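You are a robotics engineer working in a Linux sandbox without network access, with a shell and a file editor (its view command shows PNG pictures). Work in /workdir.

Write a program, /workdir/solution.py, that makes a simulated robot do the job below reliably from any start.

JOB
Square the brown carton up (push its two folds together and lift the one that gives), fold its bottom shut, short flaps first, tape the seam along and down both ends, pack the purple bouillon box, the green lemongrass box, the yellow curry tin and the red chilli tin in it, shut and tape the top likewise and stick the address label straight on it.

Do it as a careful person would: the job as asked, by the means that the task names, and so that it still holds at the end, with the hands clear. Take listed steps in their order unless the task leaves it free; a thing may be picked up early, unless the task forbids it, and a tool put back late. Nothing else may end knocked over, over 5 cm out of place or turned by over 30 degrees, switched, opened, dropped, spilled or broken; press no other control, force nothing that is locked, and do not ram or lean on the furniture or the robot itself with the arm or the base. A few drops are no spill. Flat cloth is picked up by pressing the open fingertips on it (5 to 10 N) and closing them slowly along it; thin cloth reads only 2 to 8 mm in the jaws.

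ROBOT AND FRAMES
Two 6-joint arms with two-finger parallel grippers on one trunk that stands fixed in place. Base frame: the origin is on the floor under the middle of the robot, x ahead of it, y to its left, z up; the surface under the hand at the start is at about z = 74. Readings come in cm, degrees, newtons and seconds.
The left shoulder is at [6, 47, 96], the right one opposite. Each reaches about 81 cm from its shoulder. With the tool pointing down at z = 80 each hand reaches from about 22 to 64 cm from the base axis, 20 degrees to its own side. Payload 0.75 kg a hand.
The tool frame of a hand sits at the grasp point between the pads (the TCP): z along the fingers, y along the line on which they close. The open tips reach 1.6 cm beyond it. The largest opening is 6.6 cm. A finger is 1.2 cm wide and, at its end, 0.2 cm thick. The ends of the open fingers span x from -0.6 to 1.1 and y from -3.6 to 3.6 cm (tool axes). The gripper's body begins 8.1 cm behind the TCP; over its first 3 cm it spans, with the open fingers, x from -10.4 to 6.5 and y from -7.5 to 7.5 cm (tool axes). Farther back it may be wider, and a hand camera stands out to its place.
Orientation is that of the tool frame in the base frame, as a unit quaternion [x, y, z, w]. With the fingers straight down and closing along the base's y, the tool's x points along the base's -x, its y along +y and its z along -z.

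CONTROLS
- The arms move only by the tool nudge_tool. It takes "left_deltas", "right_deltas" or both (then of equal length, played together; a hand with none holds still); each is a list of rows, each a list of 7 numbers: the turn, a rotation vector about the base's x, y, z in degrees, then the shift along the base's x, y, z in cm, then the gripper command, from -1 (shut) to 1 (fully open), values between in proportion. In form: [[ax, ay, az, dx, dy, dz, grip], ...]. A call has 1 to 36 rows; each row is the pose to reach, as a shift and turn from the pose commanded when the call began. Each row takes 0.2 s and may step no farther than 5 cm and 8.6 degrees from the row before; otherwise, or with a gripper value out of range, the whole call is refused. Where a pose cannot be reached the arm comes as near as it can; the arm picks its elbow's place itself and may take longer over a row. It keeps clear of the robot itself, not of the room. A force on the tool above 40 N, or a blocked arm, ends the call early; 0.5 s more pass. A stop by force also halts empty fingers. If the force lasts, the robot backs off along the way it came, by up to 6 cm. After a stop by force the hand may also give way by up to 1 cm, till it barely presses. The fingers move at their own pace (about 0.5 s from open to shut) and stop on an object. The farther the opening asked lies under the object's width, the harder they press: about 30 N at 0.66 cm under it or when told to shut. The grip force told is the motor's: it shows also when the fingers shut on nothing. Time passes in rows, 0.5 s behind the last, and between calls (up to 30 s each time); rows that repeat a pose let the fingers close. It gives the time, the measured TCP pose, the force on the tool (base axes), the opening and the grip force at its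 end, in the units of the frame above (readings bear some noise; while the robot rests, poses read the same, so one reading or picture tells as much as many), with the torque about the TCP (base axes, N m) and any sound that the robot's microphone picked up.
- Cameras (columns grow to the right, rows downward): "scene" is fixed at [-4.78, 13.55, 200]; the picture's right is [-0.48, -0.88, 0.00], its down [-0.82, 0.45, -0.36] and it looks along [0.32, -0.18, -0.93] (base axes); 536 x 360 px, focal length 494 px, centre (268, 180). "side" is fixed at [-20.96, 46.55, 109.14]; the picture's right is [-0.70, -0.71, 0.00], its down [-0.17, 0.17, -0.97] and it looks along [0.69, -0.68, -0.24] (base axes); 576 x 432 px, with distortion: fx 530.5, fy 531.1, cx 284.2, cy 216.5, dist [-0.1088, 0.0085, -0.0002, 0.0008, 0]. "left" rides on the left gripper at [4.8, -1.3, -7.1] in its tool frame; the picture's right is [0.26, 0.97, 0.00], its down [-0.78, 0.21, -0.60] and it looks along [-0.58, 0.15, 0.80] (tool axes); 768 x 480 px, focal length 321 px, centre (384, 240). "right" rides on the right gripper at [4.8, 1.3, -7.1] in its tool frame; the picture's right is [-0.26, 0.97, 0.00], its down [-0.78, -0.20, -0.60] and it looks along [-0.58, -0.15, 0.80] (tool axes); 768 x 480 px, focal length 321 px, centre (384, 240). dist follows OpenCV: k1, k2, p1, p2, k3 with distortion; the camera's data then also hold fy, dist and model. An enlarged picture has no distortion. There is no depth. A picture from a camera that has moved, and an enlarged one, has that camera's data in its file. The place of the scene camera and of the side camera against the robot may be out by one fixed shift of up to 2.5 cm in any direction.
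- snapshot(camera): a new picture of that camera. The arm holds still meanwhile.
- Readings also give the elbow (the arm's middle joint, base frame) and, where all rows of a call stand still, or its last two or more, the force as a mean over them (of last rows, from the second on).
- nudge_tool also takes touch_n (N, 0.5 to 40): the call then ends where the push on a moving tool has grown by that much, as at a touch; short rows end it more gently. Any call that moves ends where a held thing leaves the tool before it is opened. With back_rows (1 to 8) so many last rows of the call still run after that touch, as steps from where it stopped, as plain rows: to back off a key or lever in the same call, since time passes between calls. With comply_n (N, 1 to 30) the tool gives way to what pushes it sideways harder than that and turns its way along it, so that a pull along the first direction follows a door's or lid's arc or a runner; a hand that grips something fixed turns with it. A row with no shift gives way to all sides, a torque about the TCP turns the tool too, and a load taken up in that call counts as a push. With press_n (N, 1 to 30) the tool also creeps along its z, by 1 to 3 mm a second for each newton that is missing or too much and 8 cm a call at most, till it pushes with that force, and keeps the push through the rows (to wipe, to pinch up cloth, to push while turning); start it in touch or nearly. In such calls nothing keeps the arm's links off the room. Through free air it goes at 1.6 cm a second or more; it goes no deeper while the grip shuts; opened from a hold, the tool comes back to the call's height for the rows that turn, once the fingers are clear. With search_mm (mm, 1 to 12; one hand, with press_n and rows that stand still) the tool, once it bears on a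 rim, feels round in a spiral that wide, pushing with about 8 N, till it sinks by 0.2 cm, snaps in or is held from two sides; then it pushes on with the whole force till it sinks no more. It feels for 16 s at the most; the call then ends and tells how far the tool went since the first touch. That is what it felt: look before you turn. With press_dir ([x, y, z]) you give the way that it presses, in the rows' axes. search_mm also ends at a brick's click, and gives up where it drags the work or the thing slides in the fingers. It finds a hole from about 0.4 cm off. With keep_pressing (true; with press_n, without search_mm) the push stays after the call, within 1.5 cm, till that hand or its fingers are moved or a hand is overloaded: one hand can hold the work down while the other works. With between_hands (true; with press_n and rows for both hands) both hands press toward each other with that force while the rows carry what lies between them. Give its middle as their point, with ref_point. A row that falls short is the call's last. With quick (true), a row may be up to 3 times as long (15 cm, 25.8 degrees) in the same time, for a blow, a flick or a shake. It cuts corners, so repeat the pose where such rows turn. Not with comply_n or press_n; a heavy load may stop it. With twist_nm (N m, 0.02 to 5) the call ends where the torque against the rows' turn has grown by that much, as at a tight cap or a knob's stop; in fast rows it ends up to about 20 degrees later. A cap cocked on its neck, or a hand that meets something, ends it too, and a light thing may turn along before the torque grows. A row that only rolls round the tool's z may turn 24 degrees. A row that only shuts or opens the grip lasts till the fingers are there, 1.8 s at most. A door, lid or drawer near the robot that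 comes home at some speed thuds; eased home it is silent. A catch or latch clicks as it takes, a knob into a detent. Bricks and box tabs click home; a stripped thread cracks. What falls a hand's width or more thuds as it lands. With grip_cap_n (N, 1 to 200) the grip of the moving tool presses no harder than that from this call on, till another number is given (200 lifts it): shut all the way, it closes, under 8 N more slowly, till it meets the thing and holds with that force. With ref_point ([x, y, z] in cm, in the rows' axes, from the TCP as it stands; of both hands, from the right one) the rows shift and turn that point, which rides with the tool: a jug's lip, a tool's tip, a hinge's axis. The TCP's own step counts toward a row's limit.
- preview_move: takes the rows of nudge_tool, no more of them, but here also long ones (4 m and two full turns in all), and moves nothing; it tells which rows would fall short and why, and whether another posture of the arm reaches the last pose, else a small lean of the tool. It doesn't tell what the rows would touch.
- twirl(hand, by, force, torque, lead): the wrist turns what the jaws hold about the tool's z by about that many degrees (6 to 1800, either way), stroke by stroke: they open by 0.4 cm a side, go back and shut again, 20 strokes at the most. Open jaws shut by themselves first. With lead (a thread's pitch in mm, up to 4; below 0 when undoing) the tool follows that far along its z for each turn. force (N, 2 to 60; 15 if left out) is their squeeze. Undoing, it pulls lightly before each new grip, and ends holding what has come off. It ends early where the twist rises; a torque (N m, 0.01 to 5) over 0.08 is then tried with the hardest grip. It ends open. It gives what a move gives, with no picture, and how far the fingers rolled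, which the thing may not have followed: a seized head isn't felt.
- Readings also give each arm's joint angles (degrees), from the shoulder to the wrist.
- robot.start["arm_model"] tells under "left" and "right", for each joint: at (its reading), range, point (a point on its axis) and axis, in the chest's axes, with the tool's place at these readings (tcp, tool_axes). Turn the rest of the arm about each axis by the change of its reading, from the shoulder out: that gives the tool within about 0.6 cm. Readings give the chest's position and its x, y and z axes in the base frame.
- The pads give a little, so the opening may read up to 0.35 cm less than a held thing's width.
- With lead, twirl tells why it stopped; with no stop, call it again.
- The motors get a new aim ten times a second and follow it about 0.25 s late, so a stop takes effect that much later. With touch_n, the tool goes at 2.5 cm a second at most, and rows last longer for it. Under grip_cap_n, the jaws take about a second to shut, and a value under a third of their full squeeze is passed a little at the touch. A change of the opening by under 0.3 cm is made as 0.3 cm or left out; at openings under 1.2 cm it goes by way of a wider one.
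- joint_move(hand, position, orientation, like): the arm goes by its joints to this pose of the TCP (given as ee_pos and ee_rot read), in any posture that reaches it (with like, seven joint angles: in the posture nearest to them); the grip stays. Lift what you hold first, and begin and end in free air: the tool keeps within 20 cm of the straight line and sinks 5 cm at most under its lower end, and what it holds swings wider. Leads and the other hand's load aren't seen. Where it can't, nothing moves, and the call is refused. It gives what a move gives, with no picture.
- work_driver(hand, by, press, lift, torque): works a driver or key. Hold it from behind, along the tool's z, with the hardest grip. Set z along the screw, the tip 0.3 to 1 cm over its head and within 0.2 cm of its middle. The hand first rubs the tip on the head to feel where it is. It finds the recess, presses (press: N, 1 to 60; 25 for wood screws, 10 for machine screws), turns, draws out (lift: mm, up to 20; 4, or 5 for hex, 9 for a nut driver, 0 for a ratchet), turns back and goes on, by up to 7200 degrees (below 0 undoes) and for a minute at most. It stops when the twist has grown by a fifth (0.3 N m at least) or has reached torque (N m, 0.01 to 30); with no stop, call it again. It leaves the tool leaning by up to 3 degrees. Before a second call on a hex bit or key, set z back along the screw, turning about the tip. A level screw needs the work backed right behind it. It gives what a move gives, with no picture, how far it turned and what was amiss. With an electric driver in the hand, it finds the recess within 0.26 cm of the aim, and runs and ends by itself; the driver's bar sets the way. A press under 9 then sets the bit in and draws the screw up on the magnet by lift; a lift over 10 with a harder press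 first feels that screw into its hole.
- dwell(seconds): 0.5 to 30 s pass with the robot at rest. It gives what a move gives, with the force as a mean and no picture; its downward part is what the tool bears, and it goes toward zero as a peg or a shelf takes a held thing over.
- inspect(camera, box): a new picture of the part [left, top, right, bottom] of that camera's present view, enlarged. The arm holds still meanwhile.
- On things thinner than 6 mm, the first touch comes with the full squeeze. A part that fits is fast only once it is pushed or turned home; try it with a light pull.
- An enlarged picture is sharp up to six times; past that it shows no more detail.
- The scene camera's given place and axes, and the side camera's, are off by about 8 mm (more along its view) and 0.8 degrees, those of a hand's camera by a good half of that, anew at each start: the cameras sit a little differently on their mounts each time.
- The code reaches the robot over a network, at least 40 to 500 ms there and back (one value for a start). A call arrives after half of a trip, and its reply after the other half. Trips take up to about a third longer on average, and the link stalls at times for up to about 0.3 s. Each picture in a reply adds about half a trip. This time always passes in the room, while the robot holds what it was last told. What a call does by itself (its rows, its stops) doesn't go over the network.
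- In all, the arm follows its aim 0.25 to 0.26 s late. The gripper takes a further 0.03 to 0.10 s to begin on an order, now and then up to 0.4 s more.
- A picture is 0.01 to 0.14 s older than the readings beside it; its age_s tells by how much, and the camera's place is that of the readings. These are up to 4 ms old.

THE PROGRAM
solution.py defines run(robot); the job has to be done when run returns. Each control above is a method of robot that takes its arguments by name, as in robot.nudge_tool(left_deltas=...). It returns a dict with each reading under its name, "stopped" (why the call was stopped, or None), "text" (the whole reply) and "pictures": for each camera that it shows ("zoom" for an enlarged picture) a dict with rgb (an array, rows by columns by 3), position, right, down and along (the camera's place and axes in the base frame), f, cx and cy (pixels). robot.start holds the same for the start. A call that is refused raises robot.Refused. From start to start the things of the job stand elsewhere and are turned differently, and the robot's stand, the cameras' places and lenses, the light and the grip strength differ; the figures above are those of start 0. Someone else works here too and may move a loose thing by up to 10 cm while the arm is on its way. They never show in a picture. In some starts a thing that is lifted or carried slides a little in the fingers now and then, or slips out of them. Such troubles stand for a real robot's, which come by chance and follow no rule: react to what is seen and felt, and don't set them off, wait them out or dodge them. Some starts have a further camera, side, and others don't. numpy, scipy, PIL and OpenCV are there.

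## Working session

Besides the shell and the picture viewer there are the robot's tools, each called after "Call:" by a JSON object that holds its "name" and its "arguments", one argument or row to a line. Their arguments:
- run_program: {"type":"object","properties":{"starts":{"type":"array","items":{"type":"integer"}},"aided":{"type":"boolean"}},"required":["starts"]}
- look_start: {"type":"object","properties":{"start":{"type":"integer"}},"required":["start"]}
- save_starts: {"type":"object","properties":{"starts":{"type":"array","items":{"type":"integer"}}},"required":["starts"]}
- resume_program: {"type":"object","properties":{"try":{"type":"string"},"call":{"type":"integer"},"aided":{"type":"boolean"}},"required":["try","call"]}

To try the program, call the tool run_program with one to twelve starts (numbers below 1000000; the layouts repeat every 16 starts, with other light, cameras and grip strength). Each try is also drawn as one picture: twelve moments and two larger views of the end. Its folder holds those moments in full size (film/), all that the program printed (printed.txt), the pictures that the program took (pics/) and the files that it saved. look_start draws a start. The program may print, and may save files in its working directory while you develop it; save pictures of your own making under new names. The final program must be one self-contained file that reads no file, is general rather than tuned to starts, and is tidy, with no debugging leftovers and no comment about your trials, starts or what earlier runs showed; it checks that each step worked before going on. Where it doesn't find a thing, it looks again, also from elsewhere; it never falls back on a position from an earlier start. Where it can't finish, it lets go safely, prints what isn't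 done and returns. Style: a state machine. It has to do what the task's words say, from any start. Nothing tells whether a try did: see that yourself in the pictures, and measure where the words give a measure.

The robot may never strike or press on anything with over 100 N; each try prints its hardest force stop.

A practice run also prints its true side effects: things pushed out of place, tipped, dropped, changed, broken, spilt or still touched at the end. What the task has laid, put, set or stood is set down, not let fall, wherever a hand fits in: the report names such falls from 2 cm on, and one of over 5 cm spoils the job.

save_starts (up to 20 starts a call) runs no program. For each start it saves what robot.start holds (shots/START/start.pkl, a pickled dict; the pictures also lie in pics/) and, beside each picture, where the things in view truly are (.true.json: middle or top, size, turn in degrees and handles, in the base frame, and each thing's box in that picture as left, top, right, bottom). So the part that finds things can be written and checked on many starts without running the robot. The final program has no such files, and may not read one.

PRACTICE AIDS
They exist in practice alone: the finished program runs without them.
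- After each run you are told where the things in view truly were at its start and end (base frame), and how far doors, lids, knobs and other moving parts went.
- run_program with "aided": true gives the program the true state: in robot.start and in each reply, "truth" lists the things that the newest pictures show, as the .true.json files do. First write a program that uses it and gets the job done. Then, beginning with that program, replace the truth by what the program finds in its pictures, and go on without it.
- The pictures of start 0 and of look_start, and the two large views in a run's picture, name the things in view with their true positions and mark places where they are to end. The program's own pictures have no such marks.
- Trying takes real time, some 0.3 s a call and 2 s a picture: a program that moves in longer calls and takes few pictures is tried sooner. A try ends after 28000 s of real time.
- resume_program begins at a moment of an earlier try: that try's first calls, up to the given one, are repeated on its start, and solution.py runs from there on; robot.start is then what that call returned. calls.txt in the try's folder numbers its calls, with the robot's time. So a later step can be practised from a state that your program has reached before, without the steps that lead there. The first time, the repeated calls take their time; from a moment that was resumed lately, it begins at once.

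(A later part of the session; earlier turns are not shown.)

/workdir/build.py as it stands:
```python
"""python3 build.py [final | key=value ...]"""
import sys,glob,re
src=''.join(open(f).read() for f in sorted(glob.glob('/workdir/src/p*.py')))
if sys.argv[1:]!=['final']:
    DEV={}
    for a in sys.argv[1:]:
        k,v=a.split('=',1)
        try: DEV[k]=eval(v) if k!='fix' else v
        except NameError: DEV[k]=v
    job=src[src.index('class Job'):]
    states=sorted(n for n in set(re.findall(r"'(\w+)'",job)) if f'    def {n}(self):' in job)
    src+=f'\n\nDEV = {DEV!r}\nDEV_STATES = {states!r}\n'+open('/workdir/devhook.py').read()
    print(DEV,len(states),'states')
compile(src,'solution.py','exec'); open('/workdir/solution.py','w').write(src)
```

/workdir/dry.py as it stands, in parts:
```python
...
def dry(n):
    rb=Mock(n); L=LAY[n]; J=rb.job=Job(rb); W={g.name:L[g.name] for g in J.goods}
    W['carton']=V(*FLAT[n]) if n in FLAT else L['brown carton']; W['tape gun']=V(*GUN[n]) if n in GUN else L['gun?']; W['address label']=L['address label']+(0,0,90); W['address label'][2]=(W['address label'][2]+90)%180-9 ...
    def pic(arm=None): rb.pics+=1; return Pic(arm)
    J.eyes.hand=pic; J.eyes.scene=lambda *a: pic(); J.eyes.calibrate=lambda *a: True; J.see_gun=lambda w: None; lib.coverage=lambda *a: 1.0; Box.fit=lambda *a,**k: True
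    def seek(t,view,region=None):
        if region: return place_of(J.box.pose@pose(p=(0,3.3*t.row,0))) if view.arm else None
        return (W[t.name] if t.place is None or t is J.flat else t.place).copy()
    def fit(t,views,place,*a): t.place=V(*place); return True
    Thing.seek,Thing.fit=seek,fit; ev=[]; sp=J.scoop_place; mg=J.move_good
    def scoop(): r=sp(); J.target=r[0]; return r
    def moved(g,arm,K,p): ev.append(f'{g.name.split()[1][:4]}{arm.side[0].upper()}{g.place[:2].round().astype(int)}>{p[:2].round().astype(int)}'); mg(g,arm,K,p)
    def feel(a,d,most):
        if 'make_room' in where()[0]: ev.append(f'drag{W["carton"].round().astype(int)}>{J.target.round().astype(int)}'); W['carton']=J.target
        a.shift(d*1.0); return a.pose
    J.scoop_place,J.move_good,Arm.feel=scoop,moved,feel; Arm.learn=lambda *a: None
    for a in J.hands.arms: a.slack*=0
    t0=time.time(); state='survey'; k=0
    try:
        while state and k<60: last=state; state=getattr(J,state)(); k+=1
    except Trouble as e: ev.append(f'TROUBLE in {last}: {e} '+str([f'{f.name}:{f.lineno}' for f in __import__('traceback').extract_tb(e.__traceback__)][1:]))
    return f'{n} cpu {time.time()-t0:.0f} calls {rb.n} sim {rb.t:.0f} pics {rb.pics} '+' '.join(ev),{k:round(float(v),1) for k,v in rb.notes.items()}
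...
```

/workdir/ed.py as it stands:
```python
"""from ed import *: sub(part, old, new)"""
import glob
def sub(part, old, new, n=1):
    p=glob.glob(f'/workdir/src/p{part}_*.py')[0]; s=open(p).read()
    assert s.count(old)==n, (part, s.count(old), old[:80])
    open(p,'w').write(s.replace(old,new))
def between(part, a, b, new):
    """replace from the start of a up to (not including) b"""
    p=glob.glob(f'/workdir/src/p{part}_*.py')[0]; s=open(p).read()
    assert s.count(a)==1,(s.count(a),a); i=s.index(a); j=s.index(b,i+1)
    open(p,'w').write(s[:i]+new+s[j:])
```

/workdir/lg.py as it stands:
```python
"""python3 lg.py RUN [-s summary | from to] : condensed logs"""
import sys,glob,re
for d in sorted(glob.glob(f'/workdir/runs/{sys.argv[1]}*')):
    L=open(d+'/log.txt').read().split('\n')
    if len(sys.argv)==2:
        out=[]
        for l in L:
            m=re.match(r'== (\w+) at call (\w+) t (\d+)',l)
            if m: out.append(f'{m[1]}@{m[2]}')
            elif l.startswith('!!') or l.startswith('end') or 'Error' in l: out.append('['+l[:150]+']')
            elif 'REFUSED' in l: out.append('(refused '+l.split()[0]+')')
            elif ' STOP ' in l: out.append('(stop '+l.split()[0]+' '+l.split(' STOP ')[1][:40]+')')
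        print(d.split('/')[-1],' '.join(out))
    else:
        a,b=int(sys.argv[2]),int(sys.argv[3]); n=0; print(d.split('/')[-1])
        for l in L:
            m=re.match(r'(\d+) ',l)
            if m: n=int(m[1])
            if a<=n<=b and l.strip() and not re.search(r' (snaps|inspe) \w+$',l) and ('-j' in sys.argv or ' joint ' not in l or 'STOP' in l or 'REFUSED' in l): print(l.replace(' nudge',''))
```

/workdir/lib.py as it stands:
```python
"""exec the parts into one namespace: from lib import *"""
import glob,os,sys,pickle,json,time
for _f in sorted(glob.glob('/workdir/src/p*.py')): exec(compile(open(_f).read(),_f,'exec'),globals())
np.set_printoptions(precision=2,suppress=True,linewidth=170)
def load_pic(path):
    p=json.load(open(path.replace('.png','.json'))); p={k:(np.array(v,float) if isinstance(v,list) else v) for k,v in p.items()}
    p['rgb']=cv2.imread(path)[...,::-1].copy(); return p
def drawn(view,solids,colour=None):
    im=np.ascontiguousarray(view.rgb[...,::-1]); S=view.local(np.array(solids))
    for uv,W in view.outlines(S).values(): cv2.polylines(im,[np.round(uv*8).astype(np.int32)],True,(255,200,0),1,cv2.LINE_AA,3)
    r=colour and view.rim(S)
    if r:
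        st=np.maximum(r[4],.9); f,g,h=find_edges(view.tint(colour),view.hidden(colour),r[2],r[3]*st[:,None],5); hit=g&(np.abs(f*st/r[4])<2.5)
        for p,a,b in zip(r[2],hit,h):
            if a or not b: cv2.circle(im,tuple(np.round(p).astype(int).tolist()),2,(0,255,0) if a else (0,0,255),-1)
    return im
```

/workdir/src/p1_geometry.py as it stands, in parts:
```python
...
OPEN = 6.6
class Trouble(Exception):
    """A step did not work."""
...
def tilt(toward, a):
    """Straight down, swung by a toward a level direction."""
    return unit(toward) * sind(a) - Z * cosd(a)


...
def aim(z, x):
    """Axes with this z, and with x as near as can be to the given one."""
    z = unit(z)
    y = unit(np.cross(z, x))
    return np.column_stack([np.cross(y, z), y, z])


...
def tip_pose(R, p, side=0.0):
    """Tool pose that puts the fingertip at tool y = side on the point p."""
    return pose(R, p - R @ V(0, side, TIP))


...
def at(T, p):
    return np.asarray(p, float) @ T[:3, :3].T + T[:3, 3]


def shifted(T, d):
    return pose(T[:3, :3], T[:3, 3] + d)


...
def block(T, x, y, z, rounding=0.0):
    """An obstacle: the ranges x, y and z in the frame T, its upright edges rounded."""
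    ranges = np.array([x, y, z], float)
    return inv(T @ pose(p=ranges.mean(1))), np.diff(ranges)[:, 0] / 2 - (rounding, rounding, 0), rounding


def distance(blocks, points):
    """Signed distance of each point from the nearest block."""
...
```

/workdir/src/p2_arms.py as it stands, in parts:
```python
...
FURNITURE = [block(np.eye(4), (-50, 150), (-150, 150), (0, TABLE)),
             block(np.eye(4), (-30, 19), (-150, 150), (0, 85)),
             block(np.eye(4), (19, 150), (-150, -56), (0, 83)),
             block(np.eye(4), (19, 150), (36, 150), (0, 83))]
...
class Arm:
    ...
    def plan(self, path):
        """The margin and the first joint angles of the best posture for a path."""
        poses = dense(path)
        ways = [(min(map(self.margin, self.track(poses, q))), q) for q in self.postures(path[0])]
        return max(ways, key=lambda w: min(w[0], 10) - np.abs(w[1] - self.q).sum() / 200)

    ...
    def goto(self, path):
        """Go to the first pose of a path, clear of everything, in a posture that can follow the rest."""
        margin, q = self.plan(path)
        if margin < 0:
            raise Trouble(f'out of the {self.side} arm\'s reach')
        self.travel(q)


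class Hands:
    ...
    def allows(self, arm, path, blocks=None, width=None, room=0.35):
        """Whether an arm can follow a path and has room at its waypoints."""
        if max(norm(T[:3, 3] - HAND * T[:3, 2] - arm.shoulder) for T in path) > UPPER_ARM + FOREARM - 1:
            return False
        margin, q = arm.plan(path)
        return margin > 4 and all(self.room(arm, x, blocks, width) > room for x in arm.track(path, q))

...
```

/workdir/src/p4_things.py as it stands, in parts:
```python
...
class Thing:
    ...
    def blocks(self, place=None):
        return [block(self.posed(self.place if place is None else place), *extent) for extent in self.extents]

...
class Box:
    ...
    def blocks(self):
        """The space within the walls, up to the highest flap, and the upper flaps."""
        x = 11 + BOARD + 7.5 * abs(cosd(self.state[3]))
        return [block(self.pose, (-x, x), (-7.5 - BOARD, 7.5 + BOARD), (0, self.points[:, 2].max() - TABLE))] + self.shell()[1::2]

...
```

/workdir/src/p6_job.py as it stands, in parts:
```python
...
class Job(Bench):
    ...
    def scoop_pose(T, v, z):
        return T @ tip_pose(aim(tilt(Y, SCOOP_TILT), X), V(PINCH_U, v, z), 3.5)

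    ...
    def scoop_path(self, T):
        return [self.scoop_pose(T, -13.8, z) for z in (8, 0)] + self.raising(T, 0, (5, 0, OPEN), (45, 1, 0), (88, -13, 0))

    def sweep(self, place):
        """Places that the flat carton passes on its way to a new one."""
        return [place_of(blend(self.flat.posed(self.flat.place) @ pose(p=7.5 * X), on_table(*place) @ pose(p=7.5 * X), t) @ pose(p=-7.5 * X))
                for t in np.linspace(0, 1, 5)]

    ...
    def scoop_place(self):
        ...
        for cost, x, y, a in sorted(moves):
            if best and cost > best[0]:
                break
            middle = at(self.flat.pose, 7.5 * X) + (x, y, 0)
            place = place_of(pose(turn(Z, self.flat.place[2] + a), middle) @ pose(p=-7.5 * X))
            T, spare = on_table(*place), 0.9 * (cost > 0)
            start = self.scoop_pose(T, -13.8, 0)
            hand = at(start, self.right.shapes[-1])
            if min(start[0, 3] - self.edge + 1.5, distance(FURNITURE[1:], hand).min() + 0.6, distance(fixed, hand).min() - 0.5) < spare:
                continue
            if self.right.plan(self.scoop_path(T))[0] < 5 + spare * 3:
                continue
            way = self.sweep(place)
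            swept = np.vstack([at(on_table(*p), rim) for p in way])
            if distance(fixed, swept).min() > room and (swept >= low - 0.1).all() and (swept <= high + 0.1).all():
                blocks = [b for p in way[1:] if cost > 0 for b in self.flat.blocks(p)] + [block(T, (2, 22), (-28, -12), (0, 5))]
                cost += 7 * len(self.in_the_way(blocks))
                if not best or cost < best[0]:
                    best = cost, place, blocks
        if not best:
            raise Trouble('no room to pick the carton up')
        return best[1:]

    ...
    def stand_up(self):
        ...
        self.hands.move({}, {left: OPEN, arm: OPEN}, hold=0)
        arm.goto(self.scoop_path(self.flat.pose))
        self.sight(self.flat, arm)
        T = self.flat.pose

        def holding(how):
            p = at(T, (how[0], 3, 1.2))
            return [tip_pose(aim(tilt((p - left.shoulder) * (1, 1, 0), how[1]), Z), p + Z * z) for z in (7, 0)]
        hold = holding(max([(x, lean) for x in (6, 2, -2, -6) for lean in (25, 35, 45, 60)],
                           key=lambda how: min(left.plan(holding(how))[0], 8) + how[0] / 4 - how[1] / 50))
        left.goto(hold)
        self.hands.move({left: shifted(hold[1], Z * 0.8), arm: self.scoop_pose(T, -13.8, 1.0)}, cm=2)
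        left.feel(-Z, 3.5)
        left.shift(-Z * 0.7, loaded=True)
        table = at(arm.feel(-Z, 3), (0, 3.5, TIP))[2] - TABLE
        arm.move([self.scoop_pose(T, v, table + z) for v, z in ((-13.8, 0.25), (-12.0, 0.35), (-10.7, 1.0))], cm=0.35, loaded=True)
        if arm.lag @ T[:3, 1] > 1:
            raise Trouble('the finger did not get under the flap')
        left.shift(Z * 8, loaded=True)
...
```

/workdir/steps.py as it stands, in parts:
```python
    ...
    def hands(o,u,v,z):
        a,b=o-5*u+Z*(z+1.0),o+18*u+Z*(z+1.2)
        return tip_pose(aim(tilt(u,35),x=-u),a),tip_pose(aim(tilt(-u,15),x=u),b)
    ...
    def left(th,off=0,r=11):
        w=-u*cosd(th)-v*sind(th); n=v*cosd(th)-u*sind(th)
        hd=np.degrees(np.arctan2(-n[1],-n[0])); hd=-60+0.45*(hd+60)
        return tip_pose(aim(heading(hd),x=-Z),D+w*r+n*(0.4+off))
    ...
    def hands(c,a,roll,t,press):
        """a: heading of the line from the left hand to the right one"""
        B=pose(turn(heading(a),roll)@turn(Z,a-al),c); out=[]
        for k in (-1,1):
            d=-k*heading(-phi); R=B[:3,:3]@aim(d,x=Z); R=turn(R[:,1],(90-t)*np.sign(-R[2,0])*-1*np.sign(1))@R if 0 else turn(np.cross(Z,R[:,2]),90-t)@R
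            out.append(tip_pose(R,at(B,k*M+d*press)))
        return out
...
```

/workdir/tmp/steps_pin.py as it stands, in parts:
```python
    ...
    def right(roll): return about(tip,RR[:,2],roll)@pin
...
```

```bash
cd /workdir && export PYTHONPATH=/workdir OMP_NUM_THREADS=1 OPENBLAS_NUM_THREADS=1 && python3 - <<'EOF'
from ed import *
sub(6,"how[1]), Z), p + Z * z) for z in (7, 0)]","how[1]), -Z), p + Z * z) for z in (7, 0)]")
sub(6,"for x in (6, 2, -2, -6) for lean in (25, 35, 45, 60)]","for x in (6, 2, -2, -6) for lean in (15, 25, 35, 44)]")
EOF
cat >> dry.py <<'EOF'
EOF
sed -n 70,90p dry.py; sed -i 's/while state and k<60: last=state/while state and k<60 and state!=os.environ.get("STOP"): last=state/' dry.py; STOP=square timeout 550 python3 dry.py 0 1 2 3 4 5 6 7 8 9 10 11 12 13 14 15 | cut -c1-420
```

```text
        while state and k<60: last=state; state=getattr(J,state)(); k+=1
    except Trouble as e: ev.append(f'TROUBLE in {last}: {e} '+str([f'{f.name}:{f.lineno}' for f in __import__('traceback').extract_tb(e.__traceback__)][1:]))
    return f'{n} cpu {time.time()-t0:.0f} calls {rb.n} sim {rb.t:.0f} pics {rb.pics} '+' '.join(ev),{k:round(float(v),1) for k,v in rb.notes.items()}
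if __name__=='__main__':
    from multiprocessing import Pool
    ns=[int(a) for a in sys.argv[1:]] or range(16); allnotes={}
    for n,(line,notes) in zip(ns,Pool(min(8,os.cpu_count())).map(dry,ns,1) if len(ns)>1 else map(dry,ns)):
        print(line)
        for k,v in notes.items(): allnotes.setdefault(k,[]).append((v,n))
    for k,v in allnotes.items(): print('  ',*k,len(v),sorted(v)[:3])Traceback (most recent call last):
  File "/workdir/dry.py", line 3, in <module>
    import lib; from lib import *
    ^^^^^^^^^^
  File "/workdir/lib.py", line 3, in <module>
    for _f in sorted(glob.glob('/workdir/src/p*.py')): exec(compile(open(_f).read(),_f,'exec'),globals())
                                                       ~~~~^^^^^^^^^^^^^^^^^^^^^^^^^^^^^^^^^^^^^^^^^^^^^^
  File "/workdir/src/p1_geometry.py", line 7, in <module>
    import cv2
ModuleNotFoundError: No module named 'cv2'
```

```bash
cd /workdir && export OMP_NUM_THREADS=1 OPENBLAS_NUM_THREADS=1 && STOP=square timeout 550 python3 dry.py 0 1 2 3 4 5 6 7 8 9 10 11 12 13 14 15 | cut -c1-330
```

```text
0 cpu 3 calls 102 sim 222 pics 60 currL[45  2]>[44  6] chilL[36  2]>[36  4] drag[ 40 -17 -94]>[ 46 -17 -94]
1 cpu 7 calls 96 sim 204 pics 60 currL[43  3]>[45  4] bouiL[30  3]>[30  3] drag[ 33 -18 -98]>[ 48 -11 -98]
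2 cpu 1 calls 69 sim 154 pics 46 drag[ 42 -13 -96]>[ 46 -13 -92]
3 cpu 4 calls 82 sim 177 pics 53 chilR[56 -2]>[46  9] drag[ 37  -7 -88]>[ 44  -7 -84]
4 cpu 1 calls 68 sim 144 pics 46 drag[ 38  -7 -80]>[ 44  -7 -80]
5 cpu 4 calls 84 sim 177 pics 53 chilR[ 57 -12]>[36  3] drag[ 37 -12 -80]>[ 45 -11 -80]
6 cpu 1 calls 65 sim 141 pics 46 drag[  38   -5 -102]>[ 47  -6 -98]
7 cpu 3 calls 72 sim 153 pics 51 bouiR[27 -8]>[29  2] currL[42  2]>[44  4] TROUBLE in stand_up: out of the left arm's reach ['stand_up:195', 'goto:214']
8 cpu 1 calls 64 sim 139 pics 37 
9 cpu 6 calls 77 sim 173 pics 44 bouiL[27 -9]>[26  0]
10 cpu 2 calls 67 sim 150 pics 46 drag[ 33 -17 -61]>[ 44 -16 -81]
11 cpu 1 calls 68 sim 145 pics 46 drag[ 37 -10 -75]>[ 44  -9 -83]
12 cpu 1 calls 65 sim 140 pics 53 currL[43  3]>[43  4] drag[  45  -17 -100]>[  48  -17 -100] TROUBLE in stand_up: out of the left arm's reach ['stand_up:195', 'goto:214']
13 cpu 5 calls 80 sim 162 pics 60 bouiL[34 -1]>[44  8] currL[44 -6]>[53  0] drag[ 43 -24 -82]>[ 45 -22 -86] TROUBLE in stand_up: out of the left arm's reach ['stand_up:195', 'goto:214']
14 cpu 2 calls 83 sim 176 pics 53 currL[50  4]>[50  4] drag[  46  -15 -107]>[ 48 -15 -99]
15 cpu 1 calls 70 sim 154 pics 46 drag[  46   -9 -102]>[ 48 -10 -98]
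   stand_up:197 left margin q1 2 [(2.2, 0), (2.9, 14)]
   stand_up:198 left margin q1 2 [(1.3, 0), (2.0, 14)]
   stand_up:199 right near keepout 7 [(-0.2, 2), (-0.0, 0), (0.0, 3)]
   stand_up:200 right near keepout 6 [(-0.0, 2), (0.1, 0), (0.1, 3)]
   stand_up:196 left near yellow curry tin 1 [(-0.1, 1)]
   stand_up:197 left near yellow curry tin 1 [(-0.1, 1)]
   stand_up:198 left near yellow curry tin 1 [(-0.1, 1)]
   stand_up:197 left near address label 2 [(-0.0, 9), (0.3, 2)]
   stand_up:198 left near address label 2 [(-0.1, 9), (0.1, 2)]
   stand_up:196 right near keepout 1 [(0.3, 9)]
   stand_up:196 left near address label 1 [(0.0, 9)]
```

```bash
cd /workdir && export OMP_NUM_THREADS=1 OPENBLAS_NUM_THREADS=1 && python3 - <<'EOF'
from ed import *
between(6,"\n        def holding(how):","        left.goto(hold)","        hold = self.holding_down(T, self.hands.blocks(['carton']))\n        if not hold:\n            raise Trouble('no place to hold the carton down')\n")
sub(6,"    def sweep(self, place):",'''    def holding_down(self, T, blocks):
        """The left hand's way down onto the flat carton, as near to the right hand as it reaches, or None."""
        for x, y in ((4, 2), (0, 0), (-2, -4), (-5, -4), (-8, -4), (-8, -9)):
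            p = at(T, (x, y, 1.2))
            for lean in (25, 35, 44):
                path = [tip_pose(aim(tilt((p - self.left.shoulder) * (1, 1, 0), lean), -Z), p + Z * z) for z in (7, 0)]
                if self.hands.allows(self.left, path, blocks, OPEN):
                    return path
        return None

    def sweep(self, place):''')
sub(6,"if self.right.plan(self.scoop_path(T))[0] < 5 + spare * 3:","if self.right.plan(self.scoop_path(T))[0] < 5 + spare * 3 or not self.holding_down(shifted(T, -Y * spare), fixed):")
sub(6,"[block(T, (2, 22), (-28, -12), (0, 5))]","[block(T, (2, 22), (-28, -12), (0, 5))]")
sub(6,"return [self.scoop_pose(T, -13.8, z) for z in (8, 0)]","return [self.scoop_pose(T, -13.8, z) for z in (8, 0)]")
sub(6,"distance(FURNITURE[1:], hand).min() + 0.6,","distance(FURNITURE[1:], hand).min() + 0.3,")
EOF
STOP=square timeout 550 python3 dry.py 0 1 2 3 4 5 6 7 8 9 10 11 12 13 14 15 | cut -c1-230
```

```text
0 cpu 3 calls 102 sim 222 pics 60 currL[45  2]>[44  6] chilL[36  2]>[36  4] drag[ 40 -17 -94]>[ 46 -17 -90]
1 cpu 8 calls 97 sim 206 pics 60 currL[43  3]>[45  4] bouiL[30  3]>[30  3] drag[ 33 -18 -98]>[ 48 -11 -98]
2 cpu 1 calls 69 sim 154 pics 46 drag[ 42 -13 -96]>[ 48 -13 -96]
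3 cpu 5 calls 82 sim 178 pics 53 chilR[56 -2]>[46  9] drag[ 37  -7 -88]>[ 46  -7 -88]
4 cpu 1 calls 68 sim 144 pics 46 drag[ 38  -7 -80]>[ 44  -7 -80]
5 cpu 5 calls 84 sim 177 pics 53 chilR[ 57 -12]>[36  3] drag[ 37 -12 -80]>[ 45 -11 -80]
6 cpu 1 calls 65 sim 141 pics 46 drag[  38   -5 -102]>[ 47  -6 -94]
7 cpu 4 calls 88 sim 188 pics 51 bouiR[27 -8]>[29  2] currL[42  2]>[44  4]
8 cpu 1 calls 64 sim 139 pics 37 
9 cpu 6 calls 77 sim 173 pics 44 bouiL[27 -9]>[26  0]
10 cpu 2 calls 67 sim 150 pics 46 drag[ 33 -17 -61]>[ 44 -16 -81]
11 cpu 1 calls 68 sim 146 pics 46 drag[ 37 -10 -75]>[ 45  -9 -79]
12 cpu 2 calls 81 sim 175 pics 53 currL[43  3]>[43  4] drag[  45  -17 -100]>[ 47 -17 -96]
13 cpu 6 calls 97 sim 199 pics 60 bouiL[34 -1]>[44  8] currL[44 -6]>[53  0] drag[ 43 -24 -82]>[ 46 -22 -86]
14 cpu 2 calls 82 sim 175 pics 53 currL[50  4]>[50  4] drag[  46  -15 -107]>[ 48 -15 -99]
15 cpu 1 calls 70 sim 155 pics 46 drag[  46   -9 -102]>[ 48 -10 -98]
   stand_up:206 right near keepout 4 [(0.1, 9), (0.2, 8), (0.2, 12)]
   stand_up:207 right near keepout 2 [(0.3, 8), (0.3, 9)]
   stand_up:203 right near keepout 1 [(0.3, 9)]
```

```bash
cd /workdir && python3 build.py stop=open_top troubles=1 "probe=('tape',)"
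```

```text
{'stop': 'open_top', 'troubles': 1, 'probe': ('tape',)} 18 states
```

Call:
{"name": "run_program", "arguments": {
  "starts": [24,16,21,17],
  "aided": true
}}

```text
start 24: the program ran to its end; ended at 180 s after 130 calls; force stops 0; side effects: none; picture: runs/078_start24/film.png
truly, at the start (base frame, cm): brown carton middle [43.1, -2.4, 74.2], turned -76.0 degrees; purple bouillon box middle [36.5, 14.4, 75.6], turned 177.0 degrees; brown carton inside top [38.8, -3.4, 81.8], turned -76.0 degrees; green lemongrass box middle [39.8, 23.9, 75.7], turned 159.0 degrees; yellow curry tin middle [52.4, 16.5, 75.9], turned -108.0 degrees; red chilli tin middle [52.5, 27.1, 75.8], turned 156.0 degrees; address label middle [62.8, 21.5, 81.5], turned -105.0 degrees; brown carton left bottom flap middle [34.1, -1.0, 74.8], turned to 0.0 degrees (shut 90.0, open 0.0); brown carton front bottom flap middle [34.5, -4.5, 74.2], turned to 0.0 degrees (shut 90.0, open 0.0); brown carton back bottom flap middle [38.0, -19.0, 75.1], turned to 0.0 degrees (shut 90.0, open 0.0); brown carton left wall middle [42.3, 1.0, 74.8], turned to 2.0 degrees (shut 90.0, open 0.0); brown carton back wall middle [46.6, -17.0, 75.1], turned to 178.0 degrees (shut 90.0, open 0.0); brown carton right bottom flap middle [39.2, -22.4, 74.4], turned to -0.0 degrees (shut 90.0, open 0.0); brown carton right wall middle [47.5, -20.4, 74.4], turned to 2.0 degrees (shut 90.0, open 0.0); brown carton left top flap middle [50.6, 3.0, 74.8], turned to 0.0 degrees (shut 90.0, open 0.0); brown carton front top flap middle [51.8, -0.3, 74.2], turned to 0.0 degrees (shut 90.0, open 0.0)
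truly, at the end (base frame, cm): purple bouillon box middle [36.5, 14.4, 75.6], turned 177.0 degrees; brown carton inside top [44.3, -3.0, 81.8], turned -62.0 degrees; green lemongrass box middle [39.8, 23.9, 75.7], turned 159.0 degrees; yellow curry tin middle [52.4, 16.5, 75.9], turned -108.0 degrees; red chilli tin middle [52.5, 27.1, 75.8], turned 156.0 degrees; address label middle [62.8, 21.5, 81.5], turned -105.0 degrees; brown carton back bottom flap middle [47.5, -18.3, 75.1], turned to -0.5 degrees (shut 90.0, open 0.0); brown carton right bottom flap middle [49.5, -21.2, 74.4], turned to 0.0 degrees (shut 90.0, open 0.0); brown carton back wall middle [55.3, -14.1, 75.1], turned to 178.0 degrees (shut 90.0, open 0.0); brown carton right wall middle [57.0, -17.2, 74.4], turned to 2.0 degrees (shut 90.0, open 0.0); brown carton front bottom flap middle [40.4, -5.1, 74.2], turned to 0.1 degrees (shut 90.0, open 0.0); brown carton left bottom flap middle [39.1, -1.9, 74.8], turned to 0.3 degrees (shut 90.0, open 0.0); brown carton back top flap middle [63.1, -9.9, 75.1], turned to 0.3 degrees (shut 90.0, open 0.0); brown carton left wall middle [46.5, 2.2, 74.8], turned to 2.0 degrees (shut 90.0, open 0.0); red tape gun middle [49.6, -34.6, 76.9], turned 3.0 degrees; brown carton front top flap middle [56.0, 3.3, 74.2], turned to 0.2 degrees (shut 90.0, open 0.0)
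truly, parts that move: brown carton left bottom flap turns from 90 (shut) to 0 (open) degrees: 0 at the start, -0.3 to 0.3 on the way, 0.3 at the end; brown carton front bottom flap turns from 90 (shut) to 0 (open) degrees: 0 at the start, 0 to 0.2 on the way, 0.1 at the end; brown carton back bottom flap turns from 90 (shut) to 0 (open) degrees: 0 at the start, -2.8 to 0 on the way, -0.5 at the end; brown carton left wall turns from 90 (shut) to 0 (open) degrees: 2 at the start, 2 to 2 on the way, 2 at the end; brown carton back wall turns from 90 (shut) to 0 (open) degrees: 178 at the start, 178 to 178 on the way, 178 at the end; brown carton right bottom flap turns from 90 (shut) to 0 (open) degrees: -0 at the start, -0.1 to 0.7 on the way, 0 at the end; brown carton right wall turns from 90 (shut) to 0 (open) degrees: 2 at the start, 2 to 2 on the way, 2 at the end; brown carton left top flap turns from 90 (shut) to 0 (open) degrees: 0 at the start, 0 to 0 on the way, 0 at the end
stand_up: the back flap is not between the fingers
stand_up the back flap is not between the fingers

start 16: the program ran to its end; ended at 259 s after 195 calls; force stops 0; side effects: none; picture: runs/078_start16/film.png
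truly, at the start (base frame, cm): brown carton middle [40.5, -16.9, 74.2], turned -94.0 degrees; purple bouillon box middle [26.2, 4.3, 75.6], turned 63.0 degrees; brown carton inside top [36.1, -16.6, 81.8], turned -94.0 degrees; green lemongrass box middle [30.8, 15.3, 75.7], turned -166.0 degrees; yellow curry tin middle [44.7, 1.9, 75.9], turned -104.0 degrees; red chilli tin middle [35.7, 1.9, 75.8], turned -130.0 degrees; address label middle [54.2, 8.5, 81.5], turned -88.0 degrees; brown carton left wall middle [40.8, -13.4, 74.8], turned to 2.0 degrees (shut 90.0, open 0.0); brown carton front bottom flap middle [31.7, -16.2, 74.2], turned to 0.0 degrees (shut 90.0, open 0.0); brown carton left bottom flap middle [32.4, -12.8, 74.8], turned to 0.0 degrees (shut 90.0, open 0.0); brown carton back wall middle [39.4, -31.9, 75.1], turned to 178.0 degrees (shut 90.0, open 0.0); brown carton back bottom flap middle [30.5, -31.2, 75.1], turned to 0.0 degrees (shut 90.0, open 0.0); brown carton left top flap middle [49.3, -14.1, 74.8], turned to 0.0 degrees (shut 90.0, open 0.0); brown carton front top flap middle [49.4, -17.6, 74.2], turned to 0.0 degrees (shut 90.0, open 0.0); brown carton right bottom flap middle [30.6, -34.7, 74.4], turned to -0.0 degrees (shut 90.0, open 0.0); brown carton back top flap middle [48.2, -32.6, 75.1], turned to 0.0 degrees (shut 90.0, open 0.0)
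truly, at the end (base frame, cm): brown carton middle [49.2, -15.4, 74.2], turned -79.0 degrees; purple bouillon box middle [26.2, 4.3, 75.6], turned 63.0 degrees; brown carton inside top [44.8, -16.2, 81.8], turned -79.0 degrees; green lemongrass box middle [30.8, 15.3, 75.7], turned -166.0 degrees; yellow curry tin middle [43.1, 6.7, 75.9], turned -99.0 degrees; red chilli tin middle [34.4, 2.9, 75.8], turned -130.0 degrees; address label middle [54.1, 8.6, 81.5], turned -89.0 degrees; brown carton back bottom flap middle [43.4, -31.8, 75.1], turned to -0.5 degrees (shut 90.0, open 0.0); brown carton right bottom flap middle [44.4, -35.2, 74.4], turned to 0.1 degrees (shut 90.0, open 0.0); brown carton back wall middle [52.1, -30.1, 75.1], turned to 178.0 degrees (shut 90.0, open 0.0); brown carton front bottom flap middle [40.4, -17.1, 74.2], turned to 0.3 degrees (shut 90.0, open 0.0); brown carton back top flap middle [60.8, -28.3, 75.1], turned to 0.0 degrees (shut 90.0, open 0.0); brown carton left bottom flap middle [40.2, -13.6, 74.8], turned to 0.1 degrees (shut 90.0, open 0.0); brown carton left wall middle [48.5, -11.9, 74.8], turned to 2.0 degrees (shut 90.0, open 0.0); brown carton front top flap middle [57.9, -13.6, 74.2], turned to 0.4 degrees (shut 90.0, open 0.0); brown carton left top flap middle [56.8, -10.3, 74.8], turned to 0.0 degrees (shut 90.0, open 0.0)
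truly, parts that move: brown carton left wall turns from 90 (shut) to 0 (open) degrees: 2 at the start, 2 to 2 on the way, 2 at the end; brown carton front bottom flap turns from 90 (shut) to 0 (open) degrees: 0 at the start, 0 to 0.3 on the way, 0.3 at the end; brown carton left bottom flap turns from 90 (shut) to 0 (open) degrees: 0 at the start, 0 to 0.4 on the way, 0.1 at the end; brown carton back wall turns from 90 (shut) to 0 (open) degrees: 178 at the start, 178 to 178 on the way, 178 at the end; brown carton back bottom flap turns from 90 (shut) to 0 (open) degrees: 0 at the start, -3.4 to 0 on the way, -0.5 at the end; brown carton left top flap turns from 90 (shut) to 0 (open) degrees: 0 at the start, 0 to 0 on the way, 0 at the end; brown carton front top flap turns from 90 (shut) to 0 (open) degrees: 0 at the start, 0 to 0.4 on the way, 0.4 at the end; brown carton right bottom flap turns from 90 (shut) to 0 (open) degrees: -0 at the start, -0.1 to 0.1 on the way, 0.1 at the end
stand_up: the back flap is not between the fingers
stand_up the back flap is not between the fingers

start 21: the program ran to its end; ended at 450 s after 318 calls; force stops 0; side effects: none; picture: runs/078_start21/film.png
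truly, at the start (base frame, cm): brown carton middle [37.3, -12.5, 74.2], turned -80.0 degrees; purple bouillon box middle [39.0, 12.4, 75.6], turned 7.0 degrees; brown carton inside top [32.9, -13.3, 81.8], turned -80.0 degrees; green lemongrass box middle [26.5, 11.8, 75.7], turned 120.0 degrees; yellow curry tin middle [43.1, 4.2, 75.9], turned -90.0 degrees; red chilli tin middle [56.9, -12.1, 75.8], turned -135.0 degrees; address label middle [57.0, 12.3, 81.5], turned -114.0 degrees; blue toothpick holder middle [26.2, 28.5, 76.9], turned -90.0 degrees; black pepper shaker middle [33.4, 31.5, 76.8], turned -90.0 degrees; brown carton back wall middle [39.9, -27.3, 75.1], turned to 178.0 degrees (shut 90.0, open 0.0); brown carton left wall middle [36.7, -9.1, 74.8], turned to 2.0 degrees (shut 90.0, open 0.0); brown carton back bottom flap middle [31.2, -28.8, 75.1], turned to 0.0 degrees (shut 90.0, open 0.0); brown carton left top flap middle [45.0, -7.6, 74.8], turned to 0.0 degrees (shut 90.0, open 0.0); brown carton left bottom flap middle [28.3, -10.5, 74.8], turned to 0.0 degrees (shut 90.0, open 0.0); brown carton front bottom flap middle [28.5, -14.1, 74.2], turned to 0.0 degrees (shut 90.0, open 0.0); brown carton back top flap middle [48.7, -25.7, 75.1], turned to 0.0 degrees (shut 90.0, open 0.0)
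truly, at the end (base frame, cm): brown carton middle [36.7, -20.1, 86.6], turned -40.0 degrees; purple bouillon box middle [39.0, 12.4, 75.6], turned 7.0 degrees; brown carton inside top [41.6, -14.2, 91.1], turned -40.0 degrees; green lemongrass box middle [26.5, 11.8, 75.7], turned 120.0 degrees; yellow curry tin middle [43.1, 4.2, 75.9], turned -90.0 degrees; red chilli tin middle [36.2, 3.4, 75.8], turned -135.0 degrees; address label middle [57.0, 12.3, 81.5], turned -114.0 degrees; brown carton left bottom flap middle [36.1, -9.9, 91.3], turned to 91.0 degrees (shut 90.0, open 0.0); brown carton front bottom flap middle [39.2, -17.2, 91.7], turned to 90.3 degrees (shut 90.0, open 0.0); brown carton back bottom flap middle [44.6, -11.7, 91.7], turned to 90.4 degrees (shut 90.0, open 0.0); brown carton left wall middle [33.3, -7.3, 86.6], turned to 87.4 degrees (shut 90.0, open 0.0); brown carton back wall middle [47.0, -8.8, 86.6], turned to 92.6 degrees (shut 90.0, open 0.0); brown carton right bottom flap middle [47.7, -19.1, 90.9], turned to 95.6 degrees (shut 90.0, open 0.0); brown carton left top flap middle [33.2, -7.2, 78.2], turned to -1.2 degrees (shut 90.0, open 0.0); red tape gun middle [43.8, -46.6, 76.9], turned 11.0 degrees; brown carton front top flap middle [36.8, -20.1, 77.8], turned to 1.7 degrees (shut 90.0, open 0.0)
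truly, parts that move: brown carton back wall turns from 90 (shut) to 0 (open) degrees: 178 at the start, 45 to 178 on the way, 92.6 at the end; brown carton left wall turns from 90 (shut) to 0 (open) degrees: 2 at the start, 2 to 135 on the way, 87.4 at the end; brown carton back bottom flap turns from 90 (shut) to 0 (open) degrees: 0 at the start, -11.9 to 90.5 on the way, 90.4 at the end; brown carton left top flap turns from 90 (shut) to 0 (open) degrees: 0 at the start, -4.1 to 0 on the way, -1.2 at the end; brown carton left bottom flap turns from 90 (shut) to 0 (open) degrees: 0 at the start, 0 to 152.6 on the way, 91 at the end; brown carton front bottom flap turns from 90 (shut) to 0 (open) degrees: 0 at the start, 0 to 90.3 on the way, 90.3 at the end; brown carton back top flap turns from 90 (shut) to 0 (open) degrees: 0 at the start, -1.2 to 1.8 on the way, 0.5 at the end; brown carton front top flap turns from 90 (shut) to 0 (open) degrees: 0 at the start, 0 to 10.1 on the way, 1.7 at the end
check_tape: the tape does not cover the seam and both ends
fetch_gun stopped in row 5 (right hand): the held thing left the tool; the commanded pose is now the measured one

start 17: the program ran to its end; ended at 528 s after 367 calls; force stops 0; side effects: none; picture: runs/078_start17/film.png
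truly, at the start (base frame, cm): brown carton middle [32.6, -17.5, 74.2], turned -98.0 degrees; purple bouillon box middle [30.4, 2.6, 75.6], turned 13.0 degrees; brown carton inside top [28.1, -16.8, 81.8], turned -98.0 degrees; green lemongrass box middle [33.7, 12.2, 75.7], turned -3.0 degrees; yellow curry tin middle [43.0, 2.7, 75.9], turned -91.0 degrees; red chilli tin middle [45.0, 14.2, 75.8], turned 139.0 degrees; address label middle [57.8, 9.5, 81.5], turned -85.0 degrees; blue toothpick holder middle [26.2, 28.5, 76.9], turned -90.0 degrees; black pepper shaker middle [33.4, 31.5, 76.8], turned -90.0 degrees; brown carton left wall middle [33.0, -14.0, 74.8], turned to 2.0 degrees (shut 90.0, open 0.0); brown carton left bottom flap middle [24.6, -12.8, 74.8], turned to 0.0 degrees (shut 90.0, open 0.0); brown carton left top flap middle [41.4, -15.1, 74.8], turned to 0.0 degrees (shut 90.0, open 0.0); brown carton front bottom flap middle [23.7, -16.2, 74.2], turned to 0.0 degrees (shut 90.0, open 0.0); brown carton front top flap middle [41.4, -18.7, 74.2], turned to 0.0 degrees (shut 90.0, open 0.0); brown carton back wall middle [30.5, -32.3, 75.1], turned to 178.0 degrees (shut 90.0, open 0.0); small sherry glass middle [26.2, 35.5, 76.8], turned -90.0 degrees
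truly, at the end (base frame, cm): brown carton middle [36.0, -21.2, 86.6], turned -40.0 degrees; purple bouillon box middle [29.6, 3.5, 75.6], turned 15.0 degrees; brown carton inside top [41.0, -15.4, 91.1], turned -40.0 degrees; green lemongrass box middle [33.7, 12.2, 75.7], turned -3.0 degrees; yellow curry tin middle [44.4, 4.6, 75.9], turned -91.0 degrees; red chilli tin middle [45.0, 14.2, 75.8], turned 139.0 degrees; address label middle [57.8, 9.5, 81.5], turned -85.0 degrees; wooden leg middle [36.1, -68.2, 78.0], turned -90.0 degrees; wooden leg middle [36.1, -73.8, 78.0], turned -90.0 degrees; wooden leg middle [36.1, -79.4, 78.0], turned -90.0 degrees; thumb nut middle [29.1, -66.3, 74.6], turned -90.0 degrees; thumb nut middle [29.1, -71.9, 74.6], turned -90.0 degrees; wooden leg middle [36.1, -85.0, 78.0], turned -90.0 degrees; thumb nut middle [29.1, -77.5, 74.6], turned -90.0 degrees; green dip pot middle [26.2, 52.2, 75.8], turned -90.0 degrees; snuffer lid middle [27.1, -85.4, 75.1], turned -90.0 degrees
truly, parts that move: brown carton left wall turns from 90 (shut) to 0 (open) degrees: 2 at the start, 2 to 135 on the way, 87.4 at the end; brown carton left bottom flap turns from 90 (shut) to 0 (open) degrees: 0 at the start, 0 to 152.6 on the way, 90 at the end; brown carton left top flap turns from 90 (shut) to 0 (open) degrees: 0 at the start, -2.7 to 0 on the way, -1.1 at the end; brown carton front bottom flap turns from 90 (shut) to 0 (open) degrees: 0 at the start, 0 to 90.3 on the way, 90.3 at the end; brown carton front top flap turns from 90 (shut) to 0 (open) degrees: 0 at the start, 0 to 9.3 on the way, 1.7 at the end; brown carton back wall turns from 90 (shut) to 0 (open) degrees: 178 at the start, 45 to 178 on the way, 92.6 at the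 end; brown carton back bottom flap turns from 90 (shut) to 0 (open) degrees: 0 at the start, -14.9 to 90.4 on the way, 90.3 at the end; brown carton back top flap turns from 90 (shut) to 0 (open) degrees: 0 at the start, -1.3 to 2 on the way, 1 at the end
check_tape: the tape does not cover the seam and both ends
check_tape the tape does not cover the seam and both ends
```

```bash
cd /workdir && python3 lg.py 078 && python3 lg.py 078_start24 79 104 | cut -c1-190 | grep -v "fit\|truth"; python3 lg.py 078_start16 130 165 | cut -c1-190 | grep stand_up; python3 lg.py 078_start17 130 165 | cut -c1-190 | grep stand_up
```

```text
078_start16 survey@None calibrate@2 take_stock@64 make_room@64 make_room@97 make_room@119 make_room@136 stand_up@136 [!! stand_up: the back flap is not between the fingers] make_room@169 stand_up@169 [!! stand_up the back flap is not between the fingers] [end t 257 cpu 9]
078_start17 survey@None calibrate@2 take_stock@62 make_room@62 make_room@94 make_room@116 make_room@131 stand_up@131 square@163 short_flaps@181 long_flaps@211 fetch_gun@232 tape@247 return_gun@276 check_tape@284 [!! check_tape: the tape does not cover the seam and both ends] review@301 fetch_gun@306 tape@319 return_gun@344 check_tape@352 [!! check_tape the tape does not cover the seam and both ends] [end t 528 cpu 17]
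078_start21 survey@None calibrate@2 take_stock@65 make_room@65 make_room@97 make_room@120 make_room@135 stand_up@135 square@167 short_flaps@186 long_flaps@216 fetch_gun@237 tape@252 return_gun@277 check_tape@285 [!! check_tape: the tape does not cover the seam and both ends] review@302 fetch_gun@307 (stop 315 stopped in row 5 (right hand): the held ) [!! fetch_gun stopped in row 5 (right hand): the held thing left the tool; the commanded pose is now the measured one] [end t 449 cpu 15]
078_start24 survey@None calibrate@2 take_stock@62 make_room@62 stand_up@62 [!! stand_up: the back flap is not between the fingers] make_room@102 stand_up@102 [!! stand_up the back flap is not between the fingers] [end t 178 cpu 6]
078_start24
79 101s stand_up:1372 L1 tip[32.8 69.6 104.7] lag[0 0 -0] a0 F[2 2 2] w6.60 R1 tip[33.1 -69.7 104.9] lag[0.1 0 0 ] a0 F[1 -2 2] w6.60
84 110s stand_up:1380 L5 tip[45.7 -5.1 75.4] lag[0.4 -0.4 0.6] a1 F[-3 4 2] w6.60 R5 tip[35.2 -17.6 77.5] lag[0 0.1 0.2] a0 F[-2 -3 2] w6.60
85 112s stand_up:1381 L2 tip[45.9 -5.2 75.3] lag[0.3 -0.3 0.4] a1 F[-7 9 8] w6.60
86 113s stand_up:1381 L2 tip[45.9 -5.3 75.3] lag[0.2 -0.2 0 ] a1 F[-9 12 10] w6.60
87 114s stand_up:1381 L2 tip[46.2 -5.6 75.3] lag[-0 0.1 -0.3] a0 F[-1 2 8] w6.60
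88 115s stand_up:1382 L2 tip[46.4 -5.8 75.3] lag[-0.2 0.3 -1 ] a1 F[-9 12 16] w6.60
89 116s stand_up:1383 R2 tip[35.2 -17.5 77.1] lag[-0.1 0 0.2] a0 F[-2 -3 4] w6.60
90 118s stand_up:1383 R2 tip[35.2 -17.6 76.8] lag[-0 0.1 0.2] a0 F[-2 -4 5] w6.60
91 119s stand_up:1383 R2 tip[35.2 -17.5 76.7] lag[-0 0 -0.1] a1 F[-8 -8 15] w6.54
92 122s stand_up:1384 R13 tip[37.9 -16.8 77.2] lag[0.3 0 0.5] a1 F[-5 -4 -6] w6.60
93 124s stand_up:1387 L4 tip[46.1 -5 80.8] lag[0.1 -0.4 1.4] a2 F[0 -1 -5] w6.60
96 134s stand_up:1391 R23 tip[43.6 -15.3 90.1] lag[0 -0.1 0.3] a0 F[2 1 -4] w0.00
    stand_up:1393
!! stand_up: the back flap is not between the fingers
100 136s clear:1217<let_go:1225 R2 tip[43.7 -15.3 90.2] lag[-0.1 0 -0.1] a0 F[-1 -2 -1] w2.49
101 137s clear:1217<let_go:1225 L2 tip[32.9 69.6 104.7] lag[0 0 0] a0 F[2 1 1] w6.60
== make_room at call 102 t 140 cpu 5
== stand_up at call 136 t 177 cpu 8
145 182s stand_up:1372 L1 tip[33 69.7 104.7] lag[0 0 -0.4] a1 F[3 4 1] w6.60 R1 tip[33 -69.5 104.9] lag[0 -0.1 0.1] a0 F[4 -2 -2] w6.60
150 191s stand_up:1380 L5 tip[41.4 -14.1 75.9] lag[0.2 0 0.1] a0 F[-2 2 1] w6.60 R5 tip[33.9 -28.9 77.7] lag[0.1 -0.1 -0 ] a0 F[-1 -3 3] w6.60
151 193s stand_up:1381 L2 tip[41.5 -14.1 75.8] lag[0.1 0 -0.2] a0 F[-2 4 3] w6.60
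152 194s stand_up:1381 L2 tip[41.5 -14.1 75.6] lag[0.1 0 -0.3] a0 F[-7 11 5] w6.60
153 195s stand_up:1381 L2 tip[41.6 -14.3 75.6] lag[0.1 0.2 -0.6] a0 F[-6 11 7] w6.60
154 196s stand_up:1382 L2 tip[41.7 -14.6 75.6] lag[-0.1 0.5 -1.3] a1 F[-5 7 11] w6.60
155 197s stand_up:1383 R2 tip[33.8 -28.8 77.4] lag[0.1 -0.2 -0 ] a0 F[-0 -1 4] w6.60
156 199s stand_up:1383 R2 tip[33.8 -28.9 76.9] lag[0.1 -0.1 0 ] a0 F[-2 -2 4] w6.60
157 200s stand_up:1383 R2 tip[33.8 -28.8 76.7] lag[0.1 -0.2 -0.1] a0 F[-6 -5 12] w6.53
158 201s stand_up:1383 R2 tip[33.8 -28.8 76.7] lag[0.2 -0.2 -0.4] a1 F[-16 -6 26] w6.39
159 205s stand_up:1384 R14 tip[36.8 -28.9 77.6] lag[0.2 -0.1 0 ] a1 F[-4 0 -7] w6.60
160 206s stand_up:1387 L4 tip[41.9 -13.8 81.9] lag[-0.3 -0.3 0.3] a1 F[2 -3 -5] w6.60
163 216s stand_up:1391 R23 tip[42.5 -29.1 90.4] lag[0.1 -0 -0.1] a0 F[-1 0 -4] w0.00
    stand_up:1393
== stand_up at call 131 t 145 cpu 11
140 148s stand_up:1372 L1 tip[32.7 69 105 ] lag[0.2 0.1 -0.2] a0 F[3 4 0] w6.60 R1 tip[32.5 -69.3 104.4] lag[-0 -0.1 0.1] a0 F[2 -0 -1] w6.60
145 156s stand_up:1380 L5 tip[42.2 -14.6 76 ] lag[0.1 -0.1 -0 ] a0 F[-5 10 3] w6.60 R5 tip[34.4 -29.3 77.5] lag[0 -0.2 0.2] a1 F[-2 -2 5] w6.60
146 157s stand_up:1381 L2 tip[42.2 -14.6 75.6] lag[0 -0 0.1] a0 F[-4 8 4] w6.60
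147 158s stand_up:1381 L2 tip[42.3 -14.7 75.6] lag[-0 0.1 -0.3] a0 F[-6 10 5] w6.60
148 159s stand_up:1381 L2 tip[42.4 -14.8 75.6] lag[-0.1 0.2 -0.6] a1 F[-5 10 8] w6.60
149 160s stand_up:1382 L2 tip[42.5 -15 75.5] lag[-0.2 0.4 -1.3] a1 F[-6 10 10] w6.60
150 161s stand_up:1383 R2 tip[34.5 -29.2 77.4] lag[-0.1 -0.3 -0 ] a0 F[0 0 3] w6.60
151 162s stand_up:1383 R2 tip[34.4 -29.3 76.9] lag[-0 -0.1 0.1] a0 F[-1 -0 3] w6.60
152 163s stand_up:1383 R2 tip[34.4 -29.3 76.6] lag[0 -0.1 -0 ] a0 F[-6 -2 12] w6.55
153 164s stand_up:1383 R2 tip[34.4 -29.3 76.6] lag[0.1 -0.1 -0.3] a1 F[-12 -5 24] w6.44
154 168s stand_up:1384 R14 tip[37.2 -29.5 77.4] lag[0.4 0 0.1] a1 F[-3 -1 -8] w6.60
155 169s stand_up:1387 L4 tip[42.4 -14.5 81.8] lag[-0.2 -0.1 0.5] a1 F[2 -3 -5] w6.60
158 178s stand_up:1391 R23 tip[43 -29.7 90.3] lag[0.1 0 0 ] a0 F[-0 1 -4] w0.25
159 180s stand_up:1394 R9 tip[44.9 -29.9 97.1] lag[-0.1 0.2 0.2] a1 F[-5 -3 0] w0.35
160 181s stand_up:1395 R2 tip[44.9 -29.9 97.1] lag[-0.1 0.2 -0.2] a0 F[2 1 12] w0.35
161 182s stand_up:1396 R2 tip[44.6 -29.9 96.5] lag[0.1 0.2 0.3] a1 F[0 -1 4] w1.36
162 184s stand_up:1397 R4 tip[44.5 -29.9 95.1] lag[0.2 0.2 0.2] a1 F[1 0 4] w1.36
163 185s stand_up:1398 R3 tip[44.7 -29.8 95.1] lag[0.1 0.1 0.2] a0 F[3 1 11] w0.35
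```

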